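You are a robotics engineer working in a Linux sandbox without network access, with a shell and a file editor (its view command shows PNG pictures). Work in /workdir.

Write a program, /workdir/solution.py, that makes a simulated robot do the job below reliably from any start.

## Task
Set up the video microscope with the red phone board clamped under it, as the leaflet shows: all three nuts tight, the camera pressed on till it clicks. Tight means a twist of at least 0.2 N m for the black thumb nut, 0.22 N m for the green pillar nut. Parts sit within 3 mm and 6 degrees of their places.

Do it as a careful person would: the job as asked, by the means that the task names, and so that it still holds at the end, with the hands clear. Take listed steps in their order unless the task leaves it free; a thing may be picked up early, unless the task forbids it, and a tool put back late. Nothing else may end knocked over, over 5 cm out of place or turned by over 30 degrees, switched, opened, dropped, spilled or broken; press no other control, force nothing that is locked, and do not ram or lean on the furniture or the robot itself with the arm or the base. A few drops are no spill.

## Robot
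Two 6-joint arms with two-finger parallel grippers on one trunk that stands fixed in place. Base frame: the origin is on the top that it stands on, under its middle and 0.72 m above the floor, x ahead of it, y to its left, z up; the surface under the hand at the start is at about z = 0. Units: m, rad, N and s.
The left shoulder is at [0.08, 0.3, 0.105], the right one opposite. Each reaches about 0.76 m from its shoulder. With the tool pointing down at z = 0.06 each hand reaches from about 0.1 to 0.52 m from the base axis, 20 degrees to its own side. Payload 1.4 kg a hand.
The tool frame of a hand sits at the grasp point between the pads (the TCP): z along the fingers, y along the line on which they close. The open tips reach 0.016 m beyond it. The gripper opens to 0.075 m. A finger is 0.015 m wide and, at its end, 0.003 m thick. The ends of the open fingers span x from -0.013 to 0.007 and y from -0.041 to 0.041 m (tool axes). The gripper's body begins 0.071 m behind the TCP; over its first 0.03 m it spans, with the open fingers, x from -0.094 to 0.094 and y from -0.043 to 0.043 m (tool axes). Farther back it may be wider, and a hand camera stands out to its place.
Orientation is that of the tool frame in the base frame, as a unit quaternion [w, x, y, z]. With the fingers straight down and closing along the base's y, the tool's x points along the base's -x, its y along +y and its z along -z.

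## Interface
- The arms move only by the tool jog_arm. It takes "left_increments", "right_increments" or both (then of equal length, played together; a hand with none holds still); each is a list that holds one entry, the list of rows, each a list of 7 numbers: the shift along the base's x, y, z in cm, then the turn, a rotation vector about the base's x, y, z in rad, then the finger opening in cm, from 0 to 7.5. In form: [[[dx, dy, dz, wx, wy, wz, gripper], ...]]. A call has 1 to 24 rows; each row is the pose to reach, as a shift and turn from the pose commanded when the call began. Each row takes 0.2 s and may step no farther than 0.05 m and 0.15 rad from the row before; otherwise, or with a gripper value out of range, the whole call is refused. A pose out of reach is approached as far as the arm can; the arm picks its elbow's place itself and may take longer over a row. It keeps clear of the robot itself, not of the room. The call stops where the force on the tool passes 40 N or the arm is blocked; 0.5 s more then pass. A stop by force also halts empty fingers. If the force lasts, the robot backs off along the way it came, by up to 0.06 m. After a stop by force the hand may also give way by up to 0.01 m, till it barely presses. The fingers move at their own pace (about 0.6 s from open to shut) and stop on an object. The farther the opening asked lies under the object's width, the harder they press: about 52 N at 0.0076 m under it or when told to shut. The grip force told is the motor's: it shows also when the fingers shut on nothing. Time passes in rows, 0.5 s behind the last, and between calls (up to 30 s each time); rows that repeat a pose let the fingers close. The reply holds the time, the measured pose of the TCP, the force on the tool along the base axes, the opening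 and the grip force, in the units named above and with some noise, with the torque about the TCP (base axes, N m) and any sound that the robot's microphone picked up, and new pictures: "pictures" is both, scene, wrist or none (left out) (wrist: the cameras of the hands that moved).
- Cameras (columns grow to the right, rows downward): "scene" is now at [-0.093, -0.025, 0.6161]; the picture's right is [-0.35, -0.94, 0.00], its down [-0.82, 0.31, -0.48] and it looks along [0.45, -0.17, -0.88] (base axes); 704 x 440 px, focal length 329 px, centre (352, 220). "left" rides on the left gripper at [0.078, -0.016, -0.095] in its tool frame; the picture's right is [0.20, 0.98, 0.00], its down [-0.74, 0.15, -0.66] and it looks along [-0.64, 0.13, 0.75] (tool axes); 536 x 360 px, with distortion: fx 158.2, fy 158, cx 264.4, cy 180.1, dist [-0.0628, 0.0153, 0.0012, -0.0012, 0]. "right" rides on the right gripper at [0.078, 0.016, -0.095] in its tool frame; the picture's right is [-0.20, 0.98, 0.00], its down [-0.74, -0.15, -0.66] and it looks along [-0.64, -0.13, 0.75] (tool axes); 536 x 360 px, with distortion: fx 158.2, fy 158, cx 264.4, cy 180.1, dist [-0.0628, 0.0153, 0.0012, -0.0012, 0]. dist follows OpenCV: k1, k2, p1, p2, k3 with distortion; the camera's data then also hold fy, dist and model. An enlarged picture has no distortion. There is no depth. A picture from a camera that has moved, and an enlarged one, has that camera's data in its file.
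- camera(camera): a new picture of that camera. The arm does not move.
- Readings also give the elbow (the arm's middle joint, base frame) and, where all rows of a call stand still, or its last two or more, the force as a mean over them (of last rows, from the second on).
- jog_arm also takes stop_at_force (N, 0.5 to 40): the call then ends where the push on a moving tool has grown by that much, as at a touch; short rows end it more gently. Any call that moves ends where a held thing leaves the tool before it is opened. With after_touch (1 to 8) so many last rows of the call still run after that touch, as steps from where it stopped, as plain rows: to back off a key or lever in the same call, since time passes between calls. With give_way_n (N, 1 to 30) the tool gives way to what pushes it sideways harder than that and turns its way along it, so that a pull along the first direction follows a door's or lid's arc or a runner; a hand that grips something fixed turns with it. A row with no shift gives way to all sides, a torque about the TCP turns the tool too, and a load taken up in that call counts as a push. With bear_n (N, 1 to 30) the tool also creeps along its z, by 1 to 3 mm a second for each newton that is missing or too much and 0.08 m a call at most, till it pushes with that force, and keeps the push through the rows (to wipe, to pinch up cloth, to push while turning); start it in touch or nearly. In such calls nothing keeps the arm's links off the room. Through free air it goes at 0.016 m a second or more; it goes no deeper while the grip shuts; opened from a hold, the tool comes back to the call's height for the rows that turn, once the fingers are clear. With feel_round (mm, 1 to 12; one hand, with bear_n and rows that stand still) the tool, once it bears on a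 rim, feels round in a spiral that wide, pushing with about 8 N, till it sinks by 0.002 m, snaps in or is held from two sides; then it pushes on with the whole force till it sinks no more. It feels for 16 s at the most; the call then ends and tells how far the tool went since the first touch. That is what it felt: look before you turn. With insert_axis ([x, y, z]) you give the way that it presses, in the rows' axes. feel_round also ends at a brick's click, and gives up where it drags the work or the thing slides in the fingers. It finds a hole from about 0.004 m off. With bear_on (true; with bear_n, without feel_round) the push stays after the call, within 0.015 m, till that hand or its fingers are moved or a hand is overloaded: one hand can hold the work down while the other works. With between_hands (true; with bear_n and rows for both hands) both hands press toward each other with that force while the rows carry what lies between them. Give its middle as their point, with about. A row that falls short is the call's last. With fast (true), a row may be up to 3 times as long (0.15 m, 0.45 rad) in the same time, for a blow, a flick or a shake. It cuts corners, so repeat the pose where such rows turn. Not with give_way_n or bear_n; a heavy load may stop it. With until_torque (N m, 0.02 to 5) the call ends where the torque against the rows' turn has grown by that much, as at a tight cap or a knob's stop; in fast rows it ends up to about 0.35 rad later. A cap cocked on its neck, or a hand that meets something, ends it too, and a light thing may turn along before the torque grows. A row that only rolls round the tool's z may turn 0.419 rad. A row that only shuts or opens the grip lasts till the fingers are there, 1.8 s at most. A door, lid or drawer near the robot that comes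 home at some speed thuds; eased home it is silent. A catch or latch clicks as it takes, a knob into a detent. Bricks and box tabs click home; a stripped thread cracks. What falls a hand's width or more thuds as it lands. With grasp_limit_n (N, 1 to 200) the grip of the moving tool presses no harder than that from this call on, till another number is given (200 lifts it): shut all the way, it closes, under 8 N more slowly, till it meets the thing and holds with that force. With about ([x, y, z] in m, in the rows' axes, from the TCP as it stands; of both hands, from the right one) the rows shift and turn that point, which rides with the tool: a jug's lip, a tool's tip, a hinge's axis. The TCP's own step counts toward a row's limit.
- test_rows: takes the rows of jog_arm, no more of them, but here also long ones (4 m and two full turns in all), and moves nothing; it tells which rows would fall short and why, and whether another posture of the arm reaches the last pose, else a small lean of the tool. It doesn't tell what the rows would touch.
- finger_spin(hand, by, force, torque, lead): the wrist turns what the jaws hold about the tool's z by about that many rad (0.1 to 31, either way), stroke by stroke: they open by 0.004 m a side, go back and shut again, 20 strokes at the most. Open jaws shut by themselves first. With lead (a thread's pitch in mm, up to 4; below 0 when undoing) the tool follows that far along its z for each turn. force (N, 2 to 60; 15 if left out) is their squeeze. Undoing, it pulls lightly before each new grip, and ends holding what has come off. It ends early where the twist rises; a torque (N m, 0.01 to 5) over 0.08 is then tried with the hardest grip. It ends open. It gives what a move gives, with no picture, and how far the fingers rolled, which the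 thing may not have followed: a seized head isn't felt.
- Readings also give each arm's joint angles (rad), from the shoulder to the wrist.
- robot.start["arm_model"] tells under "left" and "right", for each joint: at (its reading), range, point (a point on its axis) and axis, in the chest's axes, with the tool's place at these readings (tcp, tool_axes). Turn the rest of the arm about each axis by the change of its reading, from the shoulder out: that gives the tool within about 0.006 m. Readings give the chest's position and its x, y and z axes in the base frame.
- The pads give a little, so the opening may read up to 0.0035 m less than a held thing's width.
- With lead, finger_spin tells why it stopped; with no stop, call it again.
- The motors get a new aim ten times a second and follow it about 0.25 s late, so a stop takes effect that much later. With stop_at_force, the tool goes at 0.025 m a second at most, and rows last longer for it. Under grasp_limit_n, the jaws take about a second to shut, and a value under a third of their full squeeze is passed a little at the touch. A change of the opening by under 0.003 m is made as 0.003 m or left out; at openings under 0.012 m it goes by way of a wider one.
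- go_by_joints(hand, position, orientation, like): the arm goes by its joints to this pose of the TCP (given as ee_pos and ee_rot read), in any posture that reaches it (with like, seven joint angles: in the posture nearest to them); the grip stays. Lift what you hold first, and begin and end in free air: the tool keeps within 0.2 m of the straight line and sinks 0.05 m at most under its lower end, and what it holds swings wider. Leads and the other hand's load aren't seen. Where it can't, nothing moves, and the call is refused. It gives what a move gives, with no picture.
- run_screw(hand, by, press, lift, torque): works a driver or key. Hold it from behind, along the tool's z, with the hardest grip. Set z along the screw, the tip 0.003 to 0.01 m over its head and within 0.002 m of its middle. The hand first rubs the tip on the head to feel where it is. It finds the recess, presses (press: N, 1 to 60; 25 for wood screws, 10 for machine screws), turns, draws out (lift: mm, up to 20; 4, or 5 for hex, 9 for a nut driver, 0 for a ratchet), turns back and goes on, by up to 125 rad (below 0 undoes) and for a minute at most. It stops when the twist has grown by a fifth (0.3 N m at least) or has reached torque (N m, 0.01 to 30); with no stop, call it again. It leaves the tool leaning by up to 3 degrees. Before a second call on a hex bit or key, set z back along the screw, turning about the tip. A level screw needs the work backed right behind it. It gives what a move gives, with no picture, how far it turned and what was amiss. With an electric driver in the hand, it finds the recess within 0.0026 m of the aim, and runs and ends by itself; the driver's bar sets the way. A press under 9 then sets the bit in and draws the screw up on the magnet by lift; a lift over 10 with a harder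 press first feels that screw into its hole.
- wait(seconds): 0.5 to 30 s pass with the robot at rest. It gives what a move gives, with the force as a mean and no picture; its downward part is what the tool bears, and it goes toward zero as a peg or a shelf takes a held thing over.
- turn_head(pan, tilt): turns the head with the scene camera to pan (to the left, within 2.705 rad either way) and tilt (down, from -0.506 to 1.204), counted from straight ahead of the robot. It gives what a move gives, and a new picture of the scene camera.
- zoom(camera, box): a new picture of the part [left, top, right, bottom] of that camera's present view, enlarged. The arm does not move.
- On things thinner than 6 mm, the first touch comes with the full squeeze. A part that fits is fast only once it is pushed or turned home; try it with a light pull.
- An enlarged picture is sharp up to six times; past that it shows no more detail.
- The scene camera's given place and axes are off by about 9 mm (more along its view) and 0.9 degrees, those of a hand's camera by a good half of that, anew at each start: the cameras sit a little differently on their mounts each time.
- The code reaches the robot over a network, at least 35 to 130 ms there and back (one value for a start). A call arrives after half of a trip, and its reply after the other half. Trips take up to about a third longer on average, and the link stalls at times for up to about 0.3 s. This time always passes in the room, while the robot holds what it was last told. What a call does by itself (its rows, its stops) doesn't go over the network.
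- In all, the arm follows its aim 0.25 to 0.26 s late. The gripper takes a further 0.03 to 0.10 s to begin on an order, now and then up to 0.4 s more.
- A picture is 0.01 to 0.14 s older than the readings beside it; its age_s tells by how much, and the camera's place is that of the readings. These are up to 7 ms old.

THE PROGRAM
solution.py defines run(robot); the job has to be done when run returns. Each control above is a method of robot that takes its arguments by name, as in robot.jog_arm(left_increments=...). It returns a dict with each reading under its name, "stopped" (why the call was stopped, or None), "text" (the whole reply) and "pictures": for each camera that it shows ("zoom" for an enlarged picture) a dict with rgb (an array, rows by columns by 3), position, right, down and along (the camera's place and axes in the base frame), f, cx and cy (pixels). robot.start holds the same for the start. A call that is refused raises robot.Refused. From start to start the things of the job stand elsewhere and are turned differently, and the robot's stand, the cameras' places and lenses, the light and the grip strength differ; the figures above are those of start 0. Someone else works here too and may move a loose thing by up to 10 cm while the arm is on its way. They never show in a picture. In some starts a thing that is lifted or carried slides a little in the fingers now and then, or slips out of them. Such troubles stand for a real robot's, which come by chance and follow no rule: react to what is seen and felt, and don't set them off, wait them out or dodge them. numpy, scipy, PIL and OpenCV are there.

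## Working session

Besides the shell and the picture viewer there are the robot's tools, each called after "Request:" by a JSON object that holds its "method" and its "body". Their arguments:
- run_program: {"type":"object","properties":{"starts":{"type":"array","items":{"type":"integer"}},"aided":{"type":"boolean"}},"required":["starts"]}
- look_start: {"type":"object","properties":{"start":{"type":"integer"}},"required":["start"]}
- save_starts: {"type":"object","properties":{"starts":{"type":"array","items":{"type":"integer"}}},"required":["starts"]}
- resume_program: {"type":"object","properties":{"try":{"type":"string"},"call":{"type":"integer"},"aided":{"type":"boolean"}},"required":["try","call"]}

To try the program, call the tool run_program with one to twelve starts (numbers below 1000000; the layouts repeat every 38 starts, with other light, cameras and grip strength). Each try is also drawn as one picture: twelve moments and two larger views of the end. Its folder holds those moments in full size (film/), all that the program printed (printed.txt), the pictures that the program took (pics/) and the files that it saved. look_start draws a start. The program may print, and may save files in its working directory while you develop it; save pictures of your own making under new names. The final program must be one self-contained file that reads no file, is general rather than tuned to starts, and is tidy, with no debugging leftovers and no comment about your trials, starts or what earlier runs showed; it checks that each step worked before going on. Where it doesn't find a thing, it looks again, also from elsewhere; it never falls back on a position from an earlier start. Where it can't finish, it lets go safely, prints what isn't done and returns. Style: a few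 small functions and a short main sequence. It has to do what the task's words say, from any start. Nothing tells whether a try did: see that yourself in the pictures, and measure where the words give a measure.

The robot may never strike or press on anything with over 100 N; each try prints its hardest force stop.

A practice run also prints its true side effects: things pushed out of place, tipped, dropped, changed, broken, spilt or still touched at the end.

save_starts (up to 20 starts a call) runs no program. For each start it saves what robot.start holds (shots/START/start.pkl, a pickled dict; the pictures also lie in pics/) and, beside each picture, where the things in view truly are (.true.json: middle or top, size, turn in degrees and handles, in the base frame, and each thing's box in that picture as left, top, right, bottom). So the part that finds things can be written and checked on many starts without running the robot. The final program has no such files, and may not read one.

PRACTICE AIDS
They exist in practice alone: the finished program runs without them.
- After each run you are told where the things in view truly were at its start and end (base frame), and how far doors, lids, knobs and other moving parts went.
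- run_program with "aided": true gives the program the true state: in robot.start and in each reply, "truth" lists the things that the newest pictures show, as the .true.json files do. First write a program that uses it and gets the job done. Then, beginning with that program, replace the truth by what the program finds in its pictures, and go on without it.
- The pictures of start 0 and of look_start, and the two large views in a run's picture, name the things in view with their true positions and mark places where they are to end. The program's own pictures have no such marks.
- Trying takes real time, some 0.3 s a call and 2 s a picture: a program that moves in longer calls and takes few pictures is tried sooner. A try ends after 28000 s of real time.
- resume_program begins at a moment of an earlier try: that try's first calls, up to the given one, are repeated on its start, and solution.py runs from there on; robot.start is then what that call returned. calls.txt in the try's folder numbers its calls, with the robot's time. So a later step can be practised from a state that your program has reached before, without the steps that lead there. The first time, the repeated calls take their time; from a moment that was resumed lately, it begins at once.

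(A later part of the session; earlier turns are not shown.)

```bash
cd /workdir && cat dev/src/20_vision.py dev/src/25_search.py dev/src/30_kin.py dev/src/40_belief.py
```

```text
# ---------------------------------------------------------------- fitting models to pictures

class View:
    """An undistorted picture and the pose T of its camera."""

    def __init__(self, picture, T=None):
        self.f, self.centre = picture['f'], np.array([picture['cx'], picture['cy']]) - 0.5
        self.told = pose(1000 * np.array(picture['position']),
                         rot(rotvec(np.array([picture['right'], picture['down'], picture['along']]).T)))
        self.T = self.told if T is None else T
        rgb = np.ascontiguousarray(picture['rgb'], np.float32)
        if picture.get('dist') is not None:
            K = np.array([[self.f, 0, self.centre[0]], [0, picture['fy'], self.centre[1]], [0, 0, 1]])
            rgb = cv2.undistort(rgb, K, np.array(picture['dist'], float), None, np.r_[K[:1], [[0, self.f, K[1, 2]]], K[2:]])
        self.rgb, self.size, self.blurred = rgb, np.array(rgb.shape[1::-1]), {}

    def project(self, points):
        v = (points - self.T[:3, 3]) @ self.T[:3, :3]
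        return self.f * v[..., :2] / np.maximum(v[..., 2:], 1e-3) + self.centre

    def rays(self, pixels):
        v = (np.asarray(pixels, float) - self.centre) / self.f
        return unit(np.concatenate([v, np.ones_like(v[..., :1])], -1)) @ self.T[:3, :3].T

    def on_level(self, pixels, z):
        rays = self.rays(pixels)
        return self.T[:3, 3] + rays * (z - self.T[2, 3]) / np.minimum(rays[..., 2:], -1e-3)

    def scale(self, point):
        """Pixels per mm at that point."""
        return self.f / max((point - self.T[:3, 3]) @ self.T[:3, 2], 20.0)

    def inside(self, pixels, margin=3):
        return ((pixels > margin) & (pixels < self.size - 1 - margin)).all(-1)

    def colours(self, pixels, blur=0.7):
        if blur not in self.blurred:
            self.blurred[blur] = cv2.GaussianBlur(self.rgb, (0, 0), blur)
        at = np.asarray(pixels, np.float32)
        grid = at if at.ndim == 3 else at[None]
        found = cv2.remap(self.blurred[blur], grid, None, cv2.INTER_LINEAR, borderMode=cv2.BORDER_REPLICATE)
        return found.reshape(at.shape[:-1] + (3,))


class Edges:
    """Those edge points of a shape at pose T that the view should show, and the change of colour across each."""

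    def __init__(self, view, shape, T, others=(), most=420):
        eye = apply(inv(T), view.T[:3, 3])
        sight = unit(shape.points - eye)
        front1, front2 = dots(sight, shape.n1) < 0, dots(sight, shape.n2) < 0
        outline = front1 != front2
        clear = (shape.points[:, 2] > 0.2) | (T[2, 3] > 9.5)        # a contact shadow blurs the foot of what rests
        rows = np.flatnonzero(clear & (outline | (front1 & (dots(shape.n1, shape.n2) < 0.85))))
        rows = rows[view.inside(view.project(apply(T, shape.points[rows])), 4)]
        reach = np.cumsum(shape.length[rows] * np.linalg.norm(np.cross(shape.along[rows], sight[rows]), axis=1))
        step = max(3.0 / view.scale(apply(T, shape.middle)), reach[-1] / (2 * most) if len(rows) else 0)
        rows = rows[np.diff(reach // step, prepend=0) > 0]
        both = shape.n1[rows] + shape.n2[rows]
        grazed = unit(np.cross(shape.along[rows], sight[rows]))
        grazed = np.where(outline[rows, None], grazed * np.sign(dots(grazed, both))[:, None], unit(both))
        rounding = shape.fillet[rows, None] * (grazed - both / (1 + dots(shape.n1[rows], shape.n2[rows]))[:, None])
        sharp = apply(T, shape.points[rows])
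        pixels = view.project(sharp)
        tangent = unit(view.project(sharp + 0.1 * shape.along[rows] @ T[:3, :3].T) - pixels)
        normal = tangent[:, ::-1] * (1, -1)
        rays = view.rays(np.concatenate([pixels, pixels + 1.6 * normal, pixels - 1.6 * normal]))
        depth, colour, owner = (a.reshape(3, len(rows), *a.shape[1:]) for a in cast([(shape, T), *others], view.T[:3, 3], rays))
        distance = np.linalg.norm(sharp - view.T[:3, 3], axis=1)
        hidden = (depth[0] < distance - 0.6) | ((owner[1:] > 0) & (depth[1:] < distance - 3)).any(0)
        change = colour[1] - colour[2]
        plain = shape.metal[rows] | (np.linalg.norm(change, axis=1) > 0.16 * colour[1:].mean((0, 2)) + 8)
        keep = ~hidden & plain & (owner[1:] == 0).any(0)
        self.view, self.rows, self.normal, self.change = view, rows[keep], normal[keep], change[keep]
        self.local, self.metal = (shape.points[rows] + rounding)[keep], shape.metal[rows[keep]]

    def match(self, steps):
        """How far these steps of colour across the edges go the expected way; on bare metal any way will do."""
        along = np.maximum(dots(steps, unit(self.change)[:, None]), 0)
        return np.where(self.metal[:, None], np.linalg.norm(steps, axis=2), along)

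    def jacobian(self, T):
        """Pixels of the points, and how they shift across their edges as T is moved."""
        view, points = self.view, apply(T, self.local)
        v = (points - view.T[:3, 3]) @ view.T[:3, :3]
        slope = np.c_[self.normal, -dots(self.normal, v[:, :2]) / v[:, 2]] * view.f / v[:, 2:] @ view.T[:3, :3].T
        return view.project(points), np.c_[slope, np.cross(points - T[:3, 3], slope)]

    def response(self, pixels, half, blur):
        """How much the picture looks like the expected edge at pixels (points x places x 2); may exceed 1."""
        across = half * self.normal[:, None]
        a, b = self.view.colours(pixels + across, blur), self.view.colours(pixels - across, blur)
        return self.match(a - b) ** 2 / (np.linalg.norm(a - b, axis=2) + 1e-3) / (6 + 0.075 * (a + b).mean(2))

    def peaks(self, T, reach):
        """Offsets across each edge at which the picture has an edge like it, and their weights."""
        pixels, _ = self.jacobian(T)
        steps = np.arange(-reach, reach + 1.0)
        line = pixels[:, None] + steps[None, :, None] * self.normal[:, None]
        sideways = (self.normal[:, ::-1] * (1.5, -1.5))[:, None]
        profile = sum(self.view.colours(line + k * sideways) for k in (-1, 0, 1)) / 3
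        slope = profile[:, 2:] - profile[:, :-2]
        along = self.match(slope)
        left, mid, right = along[:, :-2], along[:, 1:-1], along[:, 2:]
        strength = mid ** 2 / (np.linalg.norm(slope[:, 1:-1], axis=2) + 1e-3) / (5 + 0.1 * profile[:, 2:-2].mean(2))
        weight = np.where((mid >= left) & (mid > right), strength ** 2 / (1 + strength ** 2), 0)
        offset = steps[2:-2] + np.clip((right - left) / (2 * (2 * mid - left - right) + 1e-6), -0.5, 0.5)
        best = np.argsort(-weight, axis=1)[:, :5]
        return pixels, np.take_along_axis(offset, best, 1), np.take_along_axis(weight, best, 1)


@dataclass
class Fit:
    T: np.ndarray
    score: float = 0.0                                      # share of the expected edges that were found
    count: int = 0                                          # edge points in sight
    middle: np.ndarray = None                               # where those lie
    info: np.ndarray = None                                 # inverse covariance from the picture
    pull: np.ndarray = None                                 # info times the move that the picture alone asks for


def search_near(view, shape, T, cov, others):
    """The best pose on a grid over what cov allows round T, and the grid's step in pixels."""
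    edges = Edges(view, shape, T, others, most=45)
    if len(edges.local) < 6:
        return T, 0.0
    root = np.linalg.cholesky(cov)
    _, sizes, ways = np.linalg.svd(edges.jacobian(T)[1] @ root / math.sqrt(len(edges.local)), full_matrices=False)
    step = 2.5
    while np.prod(2 * np.round(3.2 * sizes / step) + 1) > 4000:
        step *= 1.2
    grid = np.meshgrid(*[np.arange(-n, n + 1) * step / max(size, 1e-6) for size in sizes for n in [round(3.2 * size / step)]])
    grid = np.stack(grid, -1).reshape(-1, 6)
    moves, points = grid @ ways @ root.T, apply(T, edges.local)[:, None]
    response = edges.response(view.project(points + moves[:, :3] + np.cross(moves[:, 3:], points - T[:3, 3])), 0.7 * step, round(step) / 2)
    best = np.argmax((response ** 2 / (1 + response ** 2)).mean(0) - 0.006 * dots(grid, grid))
    return moved(T, moves[best]), step


def refine(view, shape, T, prior, cov, others=(), reaches=(10, 5)):
    """Moves T till the shape's edges lie on those of the picture; prior and cov tell what was known before."""
    stiffness = np.linalg.inv(cov)
    for reach in reaches:
        edges = Edges(view, shape, T, others)
        if len(edges.local) < 6:
            return Fit(T)
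        start, offset, weight = edges.peaks(T, reach + 2)
        noise = (0.3 ** 2 + (0.08 * view.scale(apply(T, edges.local.mean(0)))) ** 2) * max(1, len(start) / 25)
        for sigma in np.geomspace(max(reach / 2.5, 1.2), 0.9, 7):
            pixels, J = edges.jacobian(T)
            miss = offset - dots(pixels - start, edges.normal)[:, None]
            like = weight * np.exp(-0.5 * (miss / sigma) ** 2)
            share = like / (like.sum(1, keepdims=True) + 0.12) / (noise * sigma)
            info, pull = (J.T * share.sum(1)) @ J, J.T @ (share * miss).sum(1)
            step = np.linalg.solve(info + stiffness, pull + stiffness @ gap(T, prior))
            T = moved(T, step)
    support = np.minimum((weight * np.exp(-0.5 * (miss / 1.3) ** 2)).max(1) / 0.6, 1)
    return Fit(T, float(support.mean()), len(support), apply(T, edges.local.mean(0)), info, pull - info @ step)


def locate(view, shape, T, cov, others):
    """Fits the shape to the picture, wherever cov allows it to be round T."""
    start, step = search_near(view, shape, T, cov, others)
    return refine(view, shape, start, T, cov, others, (round(2 * step) + 2, 5))


# ---------------------------------------------------------------- finding things by colour and outline

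def tones(rgb):
    """Colours as two ratios and a brightness, all logarithmic."""
    v = np.log(np.asarray(rgb, np.float32) + 15)
    return np.stack([v[..., 0] - v[..., 1], v[..., 2] - v[..., 1], v.max(-1)], -1)


def likeness(seen, expected):
    """How well tones agree, from 0 to 1, allowing for shade and shine."""
    d = seen - expected
    width = 0.085 + 0.22 * np.hypot(expected[..., 0], expected[..., 1]) + 0.07 * (expected[..., 2] < 4.35)
    return np.exp(-0.5 * ((d[..., 0] ** 2 + d[..., 1] ** 2) / width ** 2 + (d[..., 2] / 0.5) ** 2))


TABLE_GRID = np.array([(x, y, 0.0) for x in range(-60, 760, 20) for y in range(-900, 700, 20)])


class Survey:
    """A wide view of the table, and which of its pixels show the bare mat, the robot, or a thing already found."""

    def __init__(self, camera, view, robot_bodies):
        self.camera, self.view = camera, view
        self.robot = np.zeros(view.rgb.shape[:2], bool)
        for shape, T in robot_bodies:
            for solid in shape.solids:
                self.robot |= self.outline(solid, T, 3)
        pixels = view.project(TABLE_GRID)
        colours = view.colours(pixels[view.inside(pixels)])
        greenish = colours[likeness(tones(colours), tones(TABLE_COLOUR * (0.94, 1, 0.96))) > 0.2]
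        self.tones = tones(cv2.GaussianBlur(view.rgb, (0, 0), 1.0) * TABLE_COLOUR / np.median(greenish, axis=0))
        d = self.tones - tones(TABLE_COLOUR)
        self.mat = (np.hypot(d[..., 0], d[..., 1]) < 0.085) & (d[..., 2] > -0.9) & (d[..., 2] < 0.4)
        self.explained, self.covered = self.robot.copy(), np.zeros_like(self.robot)

    def outline(self, solid, T, margin):
        mask, corners = np.zeros(self.robot.shape, np.uint8), apply(T, solid.corners)
        corners = corners[(corners - self.view.T[:3, 3]) @ self.view.T[:3, 2] > 15]
        if len(corners):
            hull = cv2.convexHull(np.clip(self.view.project(corners), -20000, 20000).astype(np.int32))
            cv2.fillConvexPoly(mask, hull, 1)
            cv2.polylines(mask, [hull], True, 1, int(2 * margin * self.view.scale(corners.mean(0))) + 1)
        return mask > 0

    def explain(self, shape, T):
        for solid in shape.solids:
            mask = self.outline(solid, T, 4)
            self.covered |= mask
            self.explained[mask] |= likeness(self.tones[mask], tones(0.85 * solid.colour)) > 0.1

    def lookup(self, image, pixels):
        at = np.clip(np.round(pixels).astype(int), 0, self.view.size - 1)
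        return image[at[..., 1], at[..., 0]]

    def candidates(self, shape, T, most):
        """Places where about as much of the shape's colours shows as it would give, the likeliest first."""
        middle = apply(T, shape.middle)
        grid = np.stack(np.meshgrid(np.arange(-80, 800, 3.0), np.arange(-950, 750, 3.0), middle[2:]), -1)[:, :, 0]
        pixels = self.view.project(grid)
        seen = self.lookup(self.tones, pixels)
        like = np.max([likeness(seen, tones(0.85 * np.array(c))) for c in {tuple(s.colour) for s in shape.solids if s.radius > 0.4 * shape.radius}
                       | {tuple(shape.solids[0].colour)}], 0)
        mat, size = self.lookup(self.mat, pixels) & self.view.inside(pixels), shape.radius / 3
        like = np.minimum(2 * like, 1) * (self.view.inside(pixels) & ~self.lookup(self.explained, pixels) & ~mat)
        strength = ndimage.gaussian_filter(like, 0.45 * size) - ndimage.gaussian_filter(like, 1.1 * size)
        backdrop = ndimage.grey_opening(~ndimage.binary_opening(mat), int(2 * size) + 6)
        strength *= (1 - 0.6 * backdrop) * (ndimage.gaussian_filter(mat * 1.0, 1.2 * size) > 0.15)
        peaks = (strength == ndimage.maximum_filter(strength, int(size) + 3)) & (strength > max(0.01, 0.15 * strength.max()))
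        return grid[peaks][np.argsort(-strength[peaks])[:most]]

    def agreement(self, shape, T, shifts):
        """How much the picture looks like the shape at T, for each of these level shifts."""
        view, middle = self.view, apply(T, shape.middle)
        corners, rim = view.project(apply(T, shape.corners)), 5 * view.scale(middle)
        lo, hi = corners.min(0) - rim, corners.max(0) + rim
        step = math.sqrt(np.prod(hi - lo) / 400)
        pixels = np.stack(np.meshgrid(np.arange(lo[0], hi[0], step), np.arange(lo[1], hi[1], step)), -1)
        _, colour, owner = cast([(shape, T)], view.T[:3, 3], view.rays(pixels.reshape(-1, 2)))
        inside = (owner == 0).reshape(pixels.shape[:2])
        distance, nearest = ndimage.distance_transform_edt(~inside, return_indices=True)
        used = distance <= max(rim / step, 1)
        expected, inside = tones(colour).reshape(*inside.shape, 3)[nearest[0], nearest[1]][used], inside[used]
        at = pixels[used] + (view.project(middle + shifts) - view.project(middle))[:, None]
        like = likeness(self.lookup(self.tones, at), expected) * ~self.lookup(self.mat, at)
        like = np.where(self.lookup(self.explained, at) | ~view.inside(at, 0), 0.25, like)
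        return like[:, inside].mean(1) - 0.7 * like[:, ~inside].mean(1)

    def find(self, shape, rest, symmetry, others, most=10):
        """The best fit of a shape that lies as rest says, turned any way, with its merit."""
        reach = np.linspace(-1, 1, 9) * max(0.3 * shape.radius, 8)
        shifts = np.array([(x, y, 0) for x in reach for y in reach])
        turns = np.arange(0, 2 * PI / symmetry, min(11 / shape.radius, 0.26))
        guesses = []
        for place in self.candidates(shape, rest, most):
            for turn in turns:
                T = pose(R=rz(turn)) @ rest
                T[:2, 3] += (place - apply(T, shape.middle))[:2]
                agreement = self.agreement(shape, T, shifts)
                guesses.append((agreement.max(), pose(shifts[agreement.argmax()]) @ T))
        best, tried = (0.0, None), []
        for _, T in sorted(guesses, key=lambda guess: -guess[0]):
            if len(tried) < 6 and all(norm(gap(T, U) * (1, 1, 1, 0, 0, 30)) > 14 for U in tried):
                tried.append(T)
                doubt = max(2.5, 0.04 * shape.radius)
                fit = locate(self.view, shape, T, spread((doubt, doubt, 2), (0.012, 0.012, 0.07 if len(turns) > 1 else 0.001)), others)
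                merit = fit.score * self.agreement(shape, fit.T, np.zeros((1, 3)))[0] * (fit.count > 12)
                best = max(best, (merit, fit), key=lambda found: found[0])
        return best


# ---------------------------------------------------------------- kinematics

SIDE = {'left': 1, 'right': -1}
UPPER_ARM, FOREARM, FOREARM_BEND, WRIST, HAND = 264.0, 252.2, 0.2405, 74.0, np.array([44.0, 0.0, 166.3])
Q_LOW = np.array([-2.58, -1.535, 0.035, -1.535, -1.535, -2.059])
Q_HIGH = np.array([2.58, 2.059, 3.054, 1.535, 1.535, 2.059])


def links(hand, q):
    """The shoulder, elbow, wrist and hand points, and the tool's pose, at these joint angles."""
    R = rz(q[0])
    shoulder = np.array([60, 300 * SIDE[hand], 105]) + 20 * R[:, 0]
    elbow = shoulder + UPPER_ARM * (R @ ry(q[1])[:, 2])
    wrist = elbow + FOREARM * (R @ ry(q[1] + q[2] - FOREARM_BEND)[:, 2])
    R = R @ ry(q[1] + q[2] + q[3])
    root = wrist + WRIST * R[:, 2]
    R = R @ rx(q[4]) @ rz(q[5])
    return shoulder, elbow, wrist, root, pose(root + R @ HAND, R)


def fk(hand, q):
    return links(hand, q)[4]


def ik(hand, T):
    """Joint angles for that tool pose (limits are not checked), or None out of reach."""
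    w = T[:3, 3] - T[:3, :3] @ HAND - (60, 300 * SIDE[hand], 105)
    turn = math.atan2(w[1], w[0])
    M = rz(-turn) @ T[:3, :3]
    pitch = math.atan2(M[0, 2], M[2, 2]) % (2 * PI)
    out, up = math.hypot(w[0], w[1]) - 20 - WRIST * math.sin(pitch), w[2] - WRIST * math.cos(pitch)
    c = (out * out + up * up - UPPER_ARM ** 2 - FOREARM ** 2) / (2 * UPPER_ARM * FOREARM)
    if abs(c) > 1:
        return None
    bend = math.acos(c)
    lean = math.atan2(out, up) - math.atan2(FOREARM * math.sin(bend), UPPER_ARM + FOREARM * c)
    bend += FOREARM_BEND
    return np.array([turn, lean, bend, pitch - lean - bend, -math.asin(np.clip(M[1, 2], -1, 1)), math.atan2(M[1, 0], M[1, 1])])


def jacobian(hand, q):
    """The tool's move (shift, turn) for each joint's turn."""
    shoulder, elbow, wrist, root, T = links(hand, q)
    R = rz(q[0])
    axes = np.array([UP, R[:, 1], R[:, 1], R[:, 1], R @ ry(q[1] + q[2] + q[3])[:, 0], T[:3, 2]])
    points = np.array([shoulder - 20 * R[:, 0], shoulder, elbow, wrist, root, root])
    return np.c_[np.cross(axes, T[:3, 3] - points), axes].T


# ---------------------------------------------------------------- what is known, and how well

def lever(r):
    """Turns a rigid move about one point into the same move about a point r farther on."""
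    return np.block([[np.eye(3), np.cross(r, np.eye(3))], [np.zeros((3, 3)), np.eye(3)]])


def both(R):
    return np.kron(np.eye(2), R)


def spread(shift, turn):
    """The covariance of a move with those errors, each one number or three."""
    return np.diag(np.r_[np.broadcast_to(shift, 3), np.broadcast_to(turn, 3)] ** 2)


class Belief:
    """A Kalman filter over the errors of the joint readings, of the cameras' mounts and of all things' poses."""
    SIZE = 6 * 32

    def __init__(self):
        self.P, self.owners, self.used = np.zeros((self.SIZE, self.SIZE)), [], 0

    def claim(self, owner, cov):
        slot = slice(self.used, self.used + len(cov))
        self.P[slot, slot], self.used = cov, slot.stop
        self.owners.append(owner)
        return slot

    def observe(self, H, info, pull):
        """Takes in a measurement of H x, given as its information and that times its deviation."""
        gain = self.P @ H.T @ np.linalg.inv(np.eye(len(H)) + info @ H @ self.P @ H.T)
        change = gain @ pull
        self.P = self.P - gain @ info @ H @ self.P
        self.P = (self.P + self.P.T) / 2
        for owner in self.owners:
            owner.nudge(change[owner.slot])

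    def fade(self, slot, kept, cov):
        """Keeps only that share of what is known in the slot, and adds new doubt."""
        self.P[slot] *= np.reshape(kept, (-1, 1))
        self.P[:, slot] *= kept
        self.P[slot, slot] += cov


class Frame:
    """An uncertain pose that rides on a parent frame (None: the base)."""

    def __init__(self, belief, parent, local, cov):
        self.belief, self.parent, self.local, self.slot = belief, parent, local, belief.claim(self, cov)

    @property
    def T(self):
        return self.local if self.parent is None else self.parent.T @ self.local

    def nudge(self, change):
        self.local = moved(self.local, change)

    def slope(self, other=None):
        """How its pose moves with each of the filter's unknowns, in the base frame or as seen from another."""
        H = np.zeros((6, Belief.SIZE))
        H[:, self.slot] = np.eye(6) if self.parent is None else both(self.parent.T[:3, :3])
        for frame, sign in ((self.parent, 1), (other, -1)):
            if frame is not None:
                H += sign * lever(self.T[:3, 3] - frame.T[:3, 3]) @ frame.slope()
        return H

    def doubt(self, other=None):
        H = self.slope(other)
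        return H @ self.belief.P @ H.T

    def loosen(self, cov):
        self.belief.fade(self.slot, 1.0, cov)

    def put(self, parent, T, cov):
        """Forgets where it was."""
        self.parent, self.local = parent, T if parent is None else inv(parent.T) @ T
        self.belief.fade(self.slot, 0.0, cov)

    def attach(self, parent):
        """From now on it rides on that frame."""
        back, A = np.eye(4) if parent is None else inv(parent.T), np.eye(Belief.SIZE)
        A[self.slot] = both(back[:3, :3]) @ self.slope(parent)
        self.belief.P = A @ self.belief.P @ A.T
        self.parent, self.local = parent, back @ self.T
```

```bash
cd /workdir && cat dev/src/50_arm.py dev/src/60_bench.py
```

```text
# ---------------------------------------------------------------- arms and cameras

# How far the joints may be from their readings: for good, in one posture, and after one move.
JOINT_ERROR = np.array([[15, 15, 18, 35, 35, 50], [4, 4, 5, 6, 6, 6], [1.5, 0.6, 0.6, 1, 1.5, 2]]) / 1000
PARKED = np.array([0.0, -0.8, 1.3, 0.7, 0.0, 0.0])
STIFFNESS = np.array([80, 80, 80, 10, 10, 10]) * 1000.0                # of the joints, in N mm per rad
SHAKE = 0.011, -0.009, 0.007, -0.005, 0.0035, -0.002, 0, 0
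WIDE_OPEN, FULL_SQUEEZE = 75.0, 200


class Stopped(Trouble):
    """A move ended before its last row."""


class Arm:
    """One arm. Its poses and joint angles are true ones, as far as they are known, not those that it reads."""

    def __init__(self, robot, belief, hand):
        self.robot, self.belief, self.hand = robot, belief, hand
        self.errors, self.slot = np.zeros(18), belief.claim(self, np.diag(JOINT_ERROR.ravel() ** 2))
        self.read(robot.start)
        self.aim, self.opening, self.held = self.reading, WIDE_OPEN, None
        self.camera = Camera(robot, belief, hand, self, spread(4.5, 0.006))

    def read(self, reply):
        j, mirror = reply[self.hand + '_joint angles'], -SIDE[self.hand]
        q = np.array([mirror * j[0], j[1], j[3], j[4], mirror * (j[5] - PI / 2), mirror * j[6]])
        J, miss = jacobian(self.hand, q)[:3], 1000 * np.array(reply[self.hand + '_ee_pos']) - fk(self.hand, q)[:3, 3]
        self.reading = q + J.T @ np.linalg.solve(J @ J.T + np.eye(3) * 200 ** 2, miss)
        self.width, self.squeeze = 1000 * reply[self.hand + '_width'], reply[self.hand + '_grasp_force']
        self.force = np.array(reply.get(self.hand + '_mean force', reply[self.hand + '_ft_force']))
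        self.torque, self.report = np.array(reply[self.hand + '_torque']), reply.get('text', '')

    @property
    def offset(self):
        return self.errors.reshape(3, 6).sum(0)

    @property
    def q(self):
        return self.reading + self.offset

    @property
    def T(self):
        return fk(self.hand, self.q)

    @property
    def aimed(self):
        """Where the tool would come to rest if nothing held it back."""
        return fk(self.hand, self.aim + self.offset)

    def nudge(self, change):
        self.errors = self.errors + change

    def slope(self):
        H = np.zeros((6, Belief.SIZE))
        H[:, self.slot] = np.tile(jacobian(self.hand, self.q), 3)
        return H

    def leeway(self, q):
        """How far the joints are from their ends."""
        return min((q - self.offset - Q_LOW).min(), (Q_HIGH - q + self.offset).min())

    def solve(self, T, margin=0.02):
        q = ik(self.hand, T)
        return q if q is not None and self.leeway(q) > margin and q[2] > 0.45 else None

    def take(self, reply):
        """Takes in the readings after a move."""
        before = self.reading
        self.read(reply)
        kept = np.repeat([1, math.exp(-(norm(self.reading - before) / 0.6) ** 2), 0], 6)
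        self.errors *= kept
        self.belief.fade(self.slot, kept, np.diag(JOINT_ERROR.ravel() ** 2 * (1 - kept ** 2)))

    def send(self, path, **options):
        """Runs through these joint angles, one row each."""
        for start in range(0, len(path), 24):
            aims, begin = [q - self.offset for q in path[start:start + 24]], fk(self.hand, self.aim)
            rows = [[*map(float, gap(begin, fk(self.hand, q)) * (0.1, 0.1, 0.1, 1, 1, 1)), self.opening / 10] for q in aims]
            reply = self.robot.jog_arm(**{self.hand + '_increments': [rows]}, **options)
            self.take(reply)
            self.aim = aims[-1]
            if reply['stopped'] or 'out of reach' in reply['text']:
                self.aim = self.reading
                raise Stopped(reply['stopped'] or 'a pose was out of reach')

    def along(self, T, step=25.0, turn=0.1, start=None):
        """Joint angles on the straight line to T."""
        start = self.aimed if start is None else start
        way = gap(start, T)
        count = int(max(norm(way[:3]) / step, norm(way[3:]) / turn)) + 1
        path = [self.solve(moved(start, way * (k + 1) / count), -0.01) for k in range(count)]
        if any(q is None for q in path):
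            raise Trouble('a pose is out of reach')
        return path

    def line(self, T, step=25.0, **options):
        self.send(self.along(T, step), **options)

    def swing(self, *stops):
        """Goes straight in joint angles from each stop to the next, slowing down at each."""
        path = [self.aim + self.offset]
        for stop in stops:
            steps = joint_steps(self.hand, path[-1], stop, 32.0, 0.13)
            path += [(3 * steps[0] + steps[1]) / 4, *steps[1:-1], (steps[-2] + 3 * stop) / 4, stop]
        self.send(path[1:])

    def shake(self, q):
        """A dying shake about q, which keeps friction from leaving an error; it moves the tool as little as can be."""
        J = jacobian(self.hand, q)[:3] * np.array([[1], [1], [2]])
        signs = min(product((1, -1), (1.3,), (1.3, -1.3), *[(1, -1)] * 3), key=lambda s: norm(J @ s))
        return [q + size * np.array(signs) for size in SHAKE]

    def settle(self, T, within=(0.8, 0.8, 0.8)):
        """Goes to T through free air."""
        for _ in range(3):
            path = self.along(T, 12.0)
            self.send(path + self.shake(path[-1]))
            if norm(gap(self.T, T)[:3] / within) < 1:
                break

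    def pushing(self, T, point, force):
        """The joint angles to aim at, for the tool to stand at T and push that point straight down with that force."""
        q = ik(self.hand, T)
        return q - force * (lever(point - T[:3, 3]) @ jacobian(self.hand, q))[2] / STIFFNESS

    def relax(self):
        """Stops pushing."""
        self.line(self.T, 6.0)

    def grip(self, opening, squeeze=FULL_SQUEEZE):
        self.opening = opening
        self.send([self.aim + self.offset] * (3 if squeeze == FULL_SQUEEZE else 8), grasp_limit_n=squeeze)

    def bodies(self, q):
        """The arm at those joint angles, as shapes with their poses; the fingers come first, the foot last."""
        shoulder, elbow, _, _, T = links(self.hand, q)
        return [(fingers(round(self.width), 1.5), T), (PALM, T), (FORE_LINK, pose(elbow, rz(q[0]) @ ry(q[1] + q[2]))),
                (UPPER_LINK, pose(shoulder, rz(q[0]) @ ry(q[1]))), (FOOT, pose((60, 300 * SIDE[self.hand], 0)))]

    def balls(self, q, opening):
        """Balls that fill the arm at those joint angles, six for its links first."""
        _, elbow, wrist, _, T = links(self.hand, q)
        hand = hand_balls(round(opening))
        return np.r_[np.c_[np.linspace(elbow, wrist, 6), np.linspace(55, 42, 6)], np.c_[apply(T, hand[:, :3]), hand[:, 3]]]


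def joint_steps(hand, a, b, step, turn):
    """Joint angles from a to b, close enough that the tool goes and turns no farther than that between two."""
    speeds = [jacobian(hand, a + (b - a) * share) @ (b - a) for share in (0, 0.25, 0.5, 0.75, 1)]
    count = max(max(norm(v[:3]) / step, norm(v[3:]) / turn, np.abs(b - a).max() / 0.2) for v in speeds)
    return list(np.linspace(a, b, int(count) + 2))


class Camera(Frame):
    def __init__(self, robot, belief, name, parent, cov):
        self.robot, self.name, self.lens = robot, name, robot.start['pictures'][name]
        super().__init__(belief, parent, inv(parent.T) @ View(self.lens).told, cov)
        self.size = np.array(self.lens['rgb'].shape[1::-1])

    def pixels(self, points):
        """Where the points lie in its whole picture."""
        v = apply(inv(self.T), points)
        v = np.clip(v[:, :2] / np.maximum(v[:, 2:], 1.0), -2, 2)
        k1, k2 = self.lens['dist'][:2] if 'dist' in self.lens else (0, 0)
        r2 = dots(v, v)[:, None]
        return v * (1 + k1 * r2 + k2 * r2 ** 2) * self.lens['f'] + (self.lens['cx'], self.lens['cy'])

    def recall(self, view):
        view.T = self.T

    def enlarge(self, corner, size):
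        box = [int(round(v)) for v in (*corner, *(corner + size))]
        return self.robot.zoom(camera=self.name, box=box)['pictures']['zoom']

    def zoom(self, points, margin=8.0):
        """An enlarged picture of the points."""
        pixels = np.clip(self.pixels(points), 0, self.size)
        lo, hi = pixels.min(0), pixels.max(0)
        margin *= self.lens['f'] / norm(np.mean(points, 0) - self.T[:3, 3])
        size = self.size * np.clip(((hi - lo + 2 * margin) / self.size).max(), 1 / 6, 0.8)
        return View(self.enlarge(np.clip((lo + hi - size) / 2, 0, self.size - size), size), self.T)


class Head(Camera):
    """The scene camera; it rides on the pose that the robot tells for it."""

    def __init__(self, robot, belief):
        neck = Frame(belief, None, View(robot.start['pictures']['scene']).told, spread(0, 0))
        super().__init__(robot, belief, 'scene', neck, spread(8.0, 0.012))

    def turn(self, pan, tilt=1.0):
        picture = self.robot.turn_head(pan=pan, tilt=tilt)['pictures']['scene']
        self.parent.local = View(picture).told
        self.loosen(spread(0.2, 0.0005))
        return picture

    def mosaic(self, pan, points, times=3):
        """The whole view at that pan, pieced together from enlarged pictures where the points lie."""
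        whole = self.turn(pan)
        plain = cv2.resize(np.ascontiguousarray(whole['rgb']), None, fx=times, fy=times)
        whole = dict(whole, rgb=plain.copy(), **{key: whole[key] * times for key in ('f', 'cx', 'cy')})
        pixels, tile = self.pixels(points), self.size / times
        for cell in np.unique(pixels[((pixels > 0) & (pixels < self.size)).all(1)] // tile, axis=0):
            part = self.enlarge(np.clip(cell * tile - 2, 0, self.size - tile - 4), tile + 4)
            k = whole['f'] / part['f']
            M = np.c_[np.eye(2) * k, [whole[c] - 0.5 - k * (part[c] - 0.5) for c in ('cx', 'cy')]]
            piece = cv2.warpAffine(np.dstack([part['rgb'], np.ones(part['rgb'].shape[:2])]), M, plain.shape[1::-1])
            filled = piece[..., 3] > 0.999
            exposure = plain[filled].mean(0) / piece[filled, :3].mean(0)
            whole['rgb'][filled] = np.minimum(piece[filled, :3] * exposure, 255)
        return View(whole, self.T)

    def recall(self, view):
        """Takes the head to stand as it did for that view."""
        self.parent.local = view.told
        view.T = self.T

    def face(self, point):
        """Turns to the point, unless that is well in view."""
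        if np.abs(self.pixels(point[None])[0] / self.size - 0.5).max() > 0.33:
            way = point - self.T[:3, 3]
            self.turn(math.atan2(way[1], way[0]), float(np.clip(math.atan2(-way[2], norm(way[:2])), 0.6, 1.15)))


# ---------------------------------------------------------------- the bench: things, looking and finding a way

ROUND = 24                                        # the symmetry given to round things
ON_TABLE = spread((25, 25, 0.1), (0.001, 0.001, 0.2))
MODEL_ERROR = spread(0.12, 0.003)


class Thing(Frame):
    """Something with a shape. It lies at height rest till it is moved, and looks the same after each 1/symmetry turn."""

    def __init__(self, belief, name, shape, symmetry=1, rest=0.0):
        super().__init__(belief, None, pose(), spread(0, 0))
        self.name, self.shape, self.symmetry, self.rest = name, shape, symmetry, rest
        self.found = self.seated = False

    @property
    def middle(self):
        return apply(self.T, self.shape.middle)

    @property
    def corners(self):
        return apply(self.T, self.shape.corners)

    def turns(self):
        return [pose(R=rz(2 * PI * k / self.symmetry)) for k in range(self.symmetry)]


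class Clutter:
    """How far points are from whatever else stands about: all that could lie behind pixels which don't show bare mat."""
    CELL, CORNER, COUNT = 10.0, np.array([-400.0, -1100.0, 0.0]), (140, 220, 72)

    def __init__(self, surveys):
        cells = np.stack(np.meshgrid(*map(np.arange, self.COUNT), indexing='ij'), -1)[:, :, :30] * self.CELL + self.CORNER
        free, mat = np.zeros(cells.shape[:3], bool), np.zeros(cells.shape[:2], bool)
        for survey in surveys:
            bare = cv2.morphologyEx(survey.mat.astype(np.uint8), cv2.MORPH_OPEN, np.ones((7, 7))) > 0
            clear = cv2.morphologyEx((bare | survey.covered).astype(np.uint8), cv2.MORPH_CLOSE, np.ones((5, 5))) > 0
            pixels = survey.view.project(cells)
            inside = survey.view.inside(pixels)
            free |= inside & (survey.lookup(clear, pixels) | survey.lookup(survey.robot, pixels) & (cells[..., 0] < 150))
            mat |= inside[..., 0] & survey.lookup(bare, pixels[:, :, 0])
        labels, _ = ndimage.label(ndimage.binary_opening(mat))
        rows = np.argwhere(labels == np.bincount(labels[labels > 0]).argmax())
        table = cv2.fillConvexPoly(np.zeros(mat.shape, np.uint8), cv2.convexHull(np.r_[rows, rows * (0, 1)][:, ::-1].astype(np.int32)), 1)
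        height = np.where(free.any(2), np.minimum((free.argmax(2) + 1) // 2, 8), self.COUNT[2])
        height[cells[:, :, 0, 0] < 20] = 0
        self.height = ndimage.median_filter(np.where(table, height, self.COUNT[2]), 2)
        self.room = self.CELL * ndimage.distance_transform_edt(np.arange(self.COUNT[2]) >= self.height[..., None]).astype(np.float32)

    def distance(self, points):
        return ndimage.map_coordinates(self.room, ((points - self.CORNER) / self.CELL).T, order=1, mode='nearest')


class Bench:
    def __init__(self, robot):
        self.robot, self.belief = robot, Belief()
        self.arms = [Arm(robot, self.belief, hand) for hand in SIDE]
        self.head = Head(robot, self.belief)
        self.things, self.clutter = [], None
        self.jaws, self.stand = Thing(self.belief, 'fingers', None), self.add(Thing(self.belief, 'stand', STAND))

    def add(self, thing):
        self.things.append(thing)
        return thing

    def scene(self, *without):
        return [(thing.shape, thing.T) for thing in self.things if thing.found and thing not in without]

    def robot_bodies(self):
        return [body for arm in self.arms for body in arm.bodies(arm.q)] + [MAST]

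    def see(self, view, camera, thing, least=0.45, others=None):
        """Fits the thing to the view and, if it is there, learns from that; tells whether it is."""
        view.T = camera.T
        if others is None:
            others = self.scene(thing) + (self.robot_bodies() if camera is self.head else camera.parent.bodies(camera.parent.q)[:1])
        fit = locate(view, thing.shape, thing.T, thing.doubt(camera) + MODEL_ERROR, others)
        return fit.count >= 12 and fit.score >= least and self.learn(camera, thing, fit)

    def learn(self, camera, thing, fit):
        """Takes in a fit, allowing for a model that is a little off, most of all in the distance that its size tells."""
        carry, sight = lever(fit.T[:3, 3] - fit.middle), np.r_[fit.middle - camera.T[:3, 3], 0, 0, 0] * 0.12 / thing.shape.radius
        soften = np.linalg.inv(np.eye(6) + fit.info @ (carry @ MODEL_ERROR @ carry.T + np.outer(sight, sight)))
        self.belief.observe(thing.slope(camera), soften @ fit.info, soften @ (fit.pull + fit.info @ gap(thing.T, fit.T)))
        return True

    def look(self, camera, things, points=None, margin=8.0):
        """Takes one picture of the things, or of those points of them; gives those that it shows where they should be."""
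        points = np.concatenate([thing.corners for thing in things]) if points is None else points
        if camera is self.head:
            camera.face(points.mean(0))
        view = camera.zoom(points, margin)
        return [thing for thing in things if self.see(view, camera, thing)]

    def clearance(self, arm, path, opening, load=None, without=()):
        """The least room round the arm, and round a load (points in the tool frame), at each of these joint angles."""
        balls = np.array([arm.balls(q, opening) for q in path])
        if load is not None:
            balls = np.concatenate([balls, [np.c_[apply(fk(arm.hand, q), load), np.zeros(len(load))] for q in path]], 1)
        radius = balls[..., 3] + np.minimum(0.3 * balls[..., 3], 5)
        room = np.minimum(balls[..., 2] + 6, self.clutter.distance(balls[..., :3].reshape(-1, 3)).reshape(radius.shape) + 6) - radius
        other = self.arms[arm is self.arms[0]]
        for bodies, extra in ((self.scene(*without), 0), ([*other.bodies(PARKED), arm.bodies(PARKED)[-1], MAST], 6)):
            for shape, T in bodies:
                local = apply(inv(T), balls[..., :3])
                near = ((local > shape.lo - radius[..., None] - 40) & (local < shape.hi + radius[..., None] + 40)).all(-1)
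                room[near] = np.minimum(room[near], shape.distance(local[near]) - radius[near] - extra)
        for k, q in enumerate(path):
            upper = apply(inv(pose(links(arm.hand, q)[0], rz(q[0]) @ ry(q[1]))), balls[k, 6:, :3])
            room[k, 6:] = np.minimum(room[k, 6:], UPPER_LINK.distance(upper) - radius[k, 6:] - 6)
        return np.minimum(room.min(1), 40)

    def travel(self, arm, q):
        """Takes the arm to those joint angles, with the other one out of the way."""
        for other in self.arms:
            if other is not arm:
                self.park(other)
        arm.swing(*Route(self, arm, q).find())

    def park(self, arm):
        if np.abs(arm.q - PARKED).max() > 0.15:
            arm.swing(*Route(self, arm, PARKED).find())


class Route:
    """The search for a way along which an arm, with what it holds, can swing to a goal."""

    def __init__(self, bench, arm, goal):
        self.bench, self.arm, self.ends = bench, arm, [arm.aim + arm.offset, goal]
        self.load = None if arm.held is None else apply(arm.held.local, arm.held.shape.points[::len(arm.held.shape.points) // 70])
        self.chance, self.checked = np.random.default_rng(0), {}
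        self.tight = self.room(self.ends) - 2

    def room(self, path):
        arm = self.arm
        room = self.bench.clearance(arm, path, arm.width if arm.held else max(arm.width, arm.opening), self.load, [arm.held])
        return np.where([arm.leeway(q) > 0.015 and q[2] > 0.44 for q in path], room, np.minimum(room, 0))

    def tips(self, path):
        return np.array([fk(self.arm.hand, q)[:3, 3] for q in path])

    def free(self, path):
        """Where there is room enough; near its ends the way may be as tight as they are."""
        away = np.linalg.norm(self.tips(path)[:, None] - self.tips(self.ends), axis=2)
        return self.room(path) > np.minimum((self.tight + 0.15 * away).min(1), 22)

    def climb(self, q):
        """Short steps from q toward ever more room."""
        steps = []
        for _ in range(10):
            J = jacobian(self.arm.hand, q) * np.array([[1], [1], [1], [160], [160], [160]])
            tries = q + (unit(self.chance.normal(size=(40, 6)) + (0, 0, 1, 0, 0, 0)) * 22) @ J @ np.linalg.inv(J.T @ J + 900 * np.eye(6))
            room = self.room(tries)
            q = tries[room.argmax()]
            steps.append(q)
            if room.max() > 34:
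                break
        return steps

    def shortest(self, nodes):
        """The shortest chain of nodes from the first to the second with all its links free, or None."""
        spots = np.c_[np.array(nodes) * (60, 60, 60, 60, 60, 40), self.tips(nodes)]
        cost = np.linalg.norm(spots[:, None] - spots, axis=2) ** 1.05 + 40
        while True:
            for (a, b), free in self.checked.items():
                cost[a, b] = cost[b, a] = cost[a, b] if free else np.inf
            before, chain = dijkstra(cost, indices=1, return_predecessors=True)[1], [0]
            if before[0] < 0:
                return None
            while chain[-1] != 1:
                chain.append(before[chain[-1]])
            for link in zip(chain, chain[1:]):
                if link not in self.checked:
                    self.checked[link] = self.free(joint_steps(self.arm.hand, nodes[link[0]], nodes[link[1]], 12.0, 0.1)).all()
                if not self.checked[link]:
                    break
            else:
                return [nodes[k] for k in chain[1:]]

    def find(self):
        nodes = list(self.ends)
        for attempt in range(4):
            stops = []
            for end in self.ends:
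                steps = self.climb(end)
                tucked = np.r_[steps[-1][0], -0.45, 1.2, 1.2, 0, steps[-1][5]]
                stops += steps + [steps[-1] + share * (tucked - steps[-1]) - (0, rise, 0, 0, 0, 0) + self.chance.normal(0, 0.1 * attempt, 6)
                                  for share in (0, 0.2, 0.45, 0.9) for rise in (0, 0.15, 0.35) if share or rise]
            nodes += [q for q, free in zip(stops, self.free(stops)) if free]
            way = self.shortest(nodes)
            if way:
                return way
        raise Trouble('there is no clear way for the arm')
```

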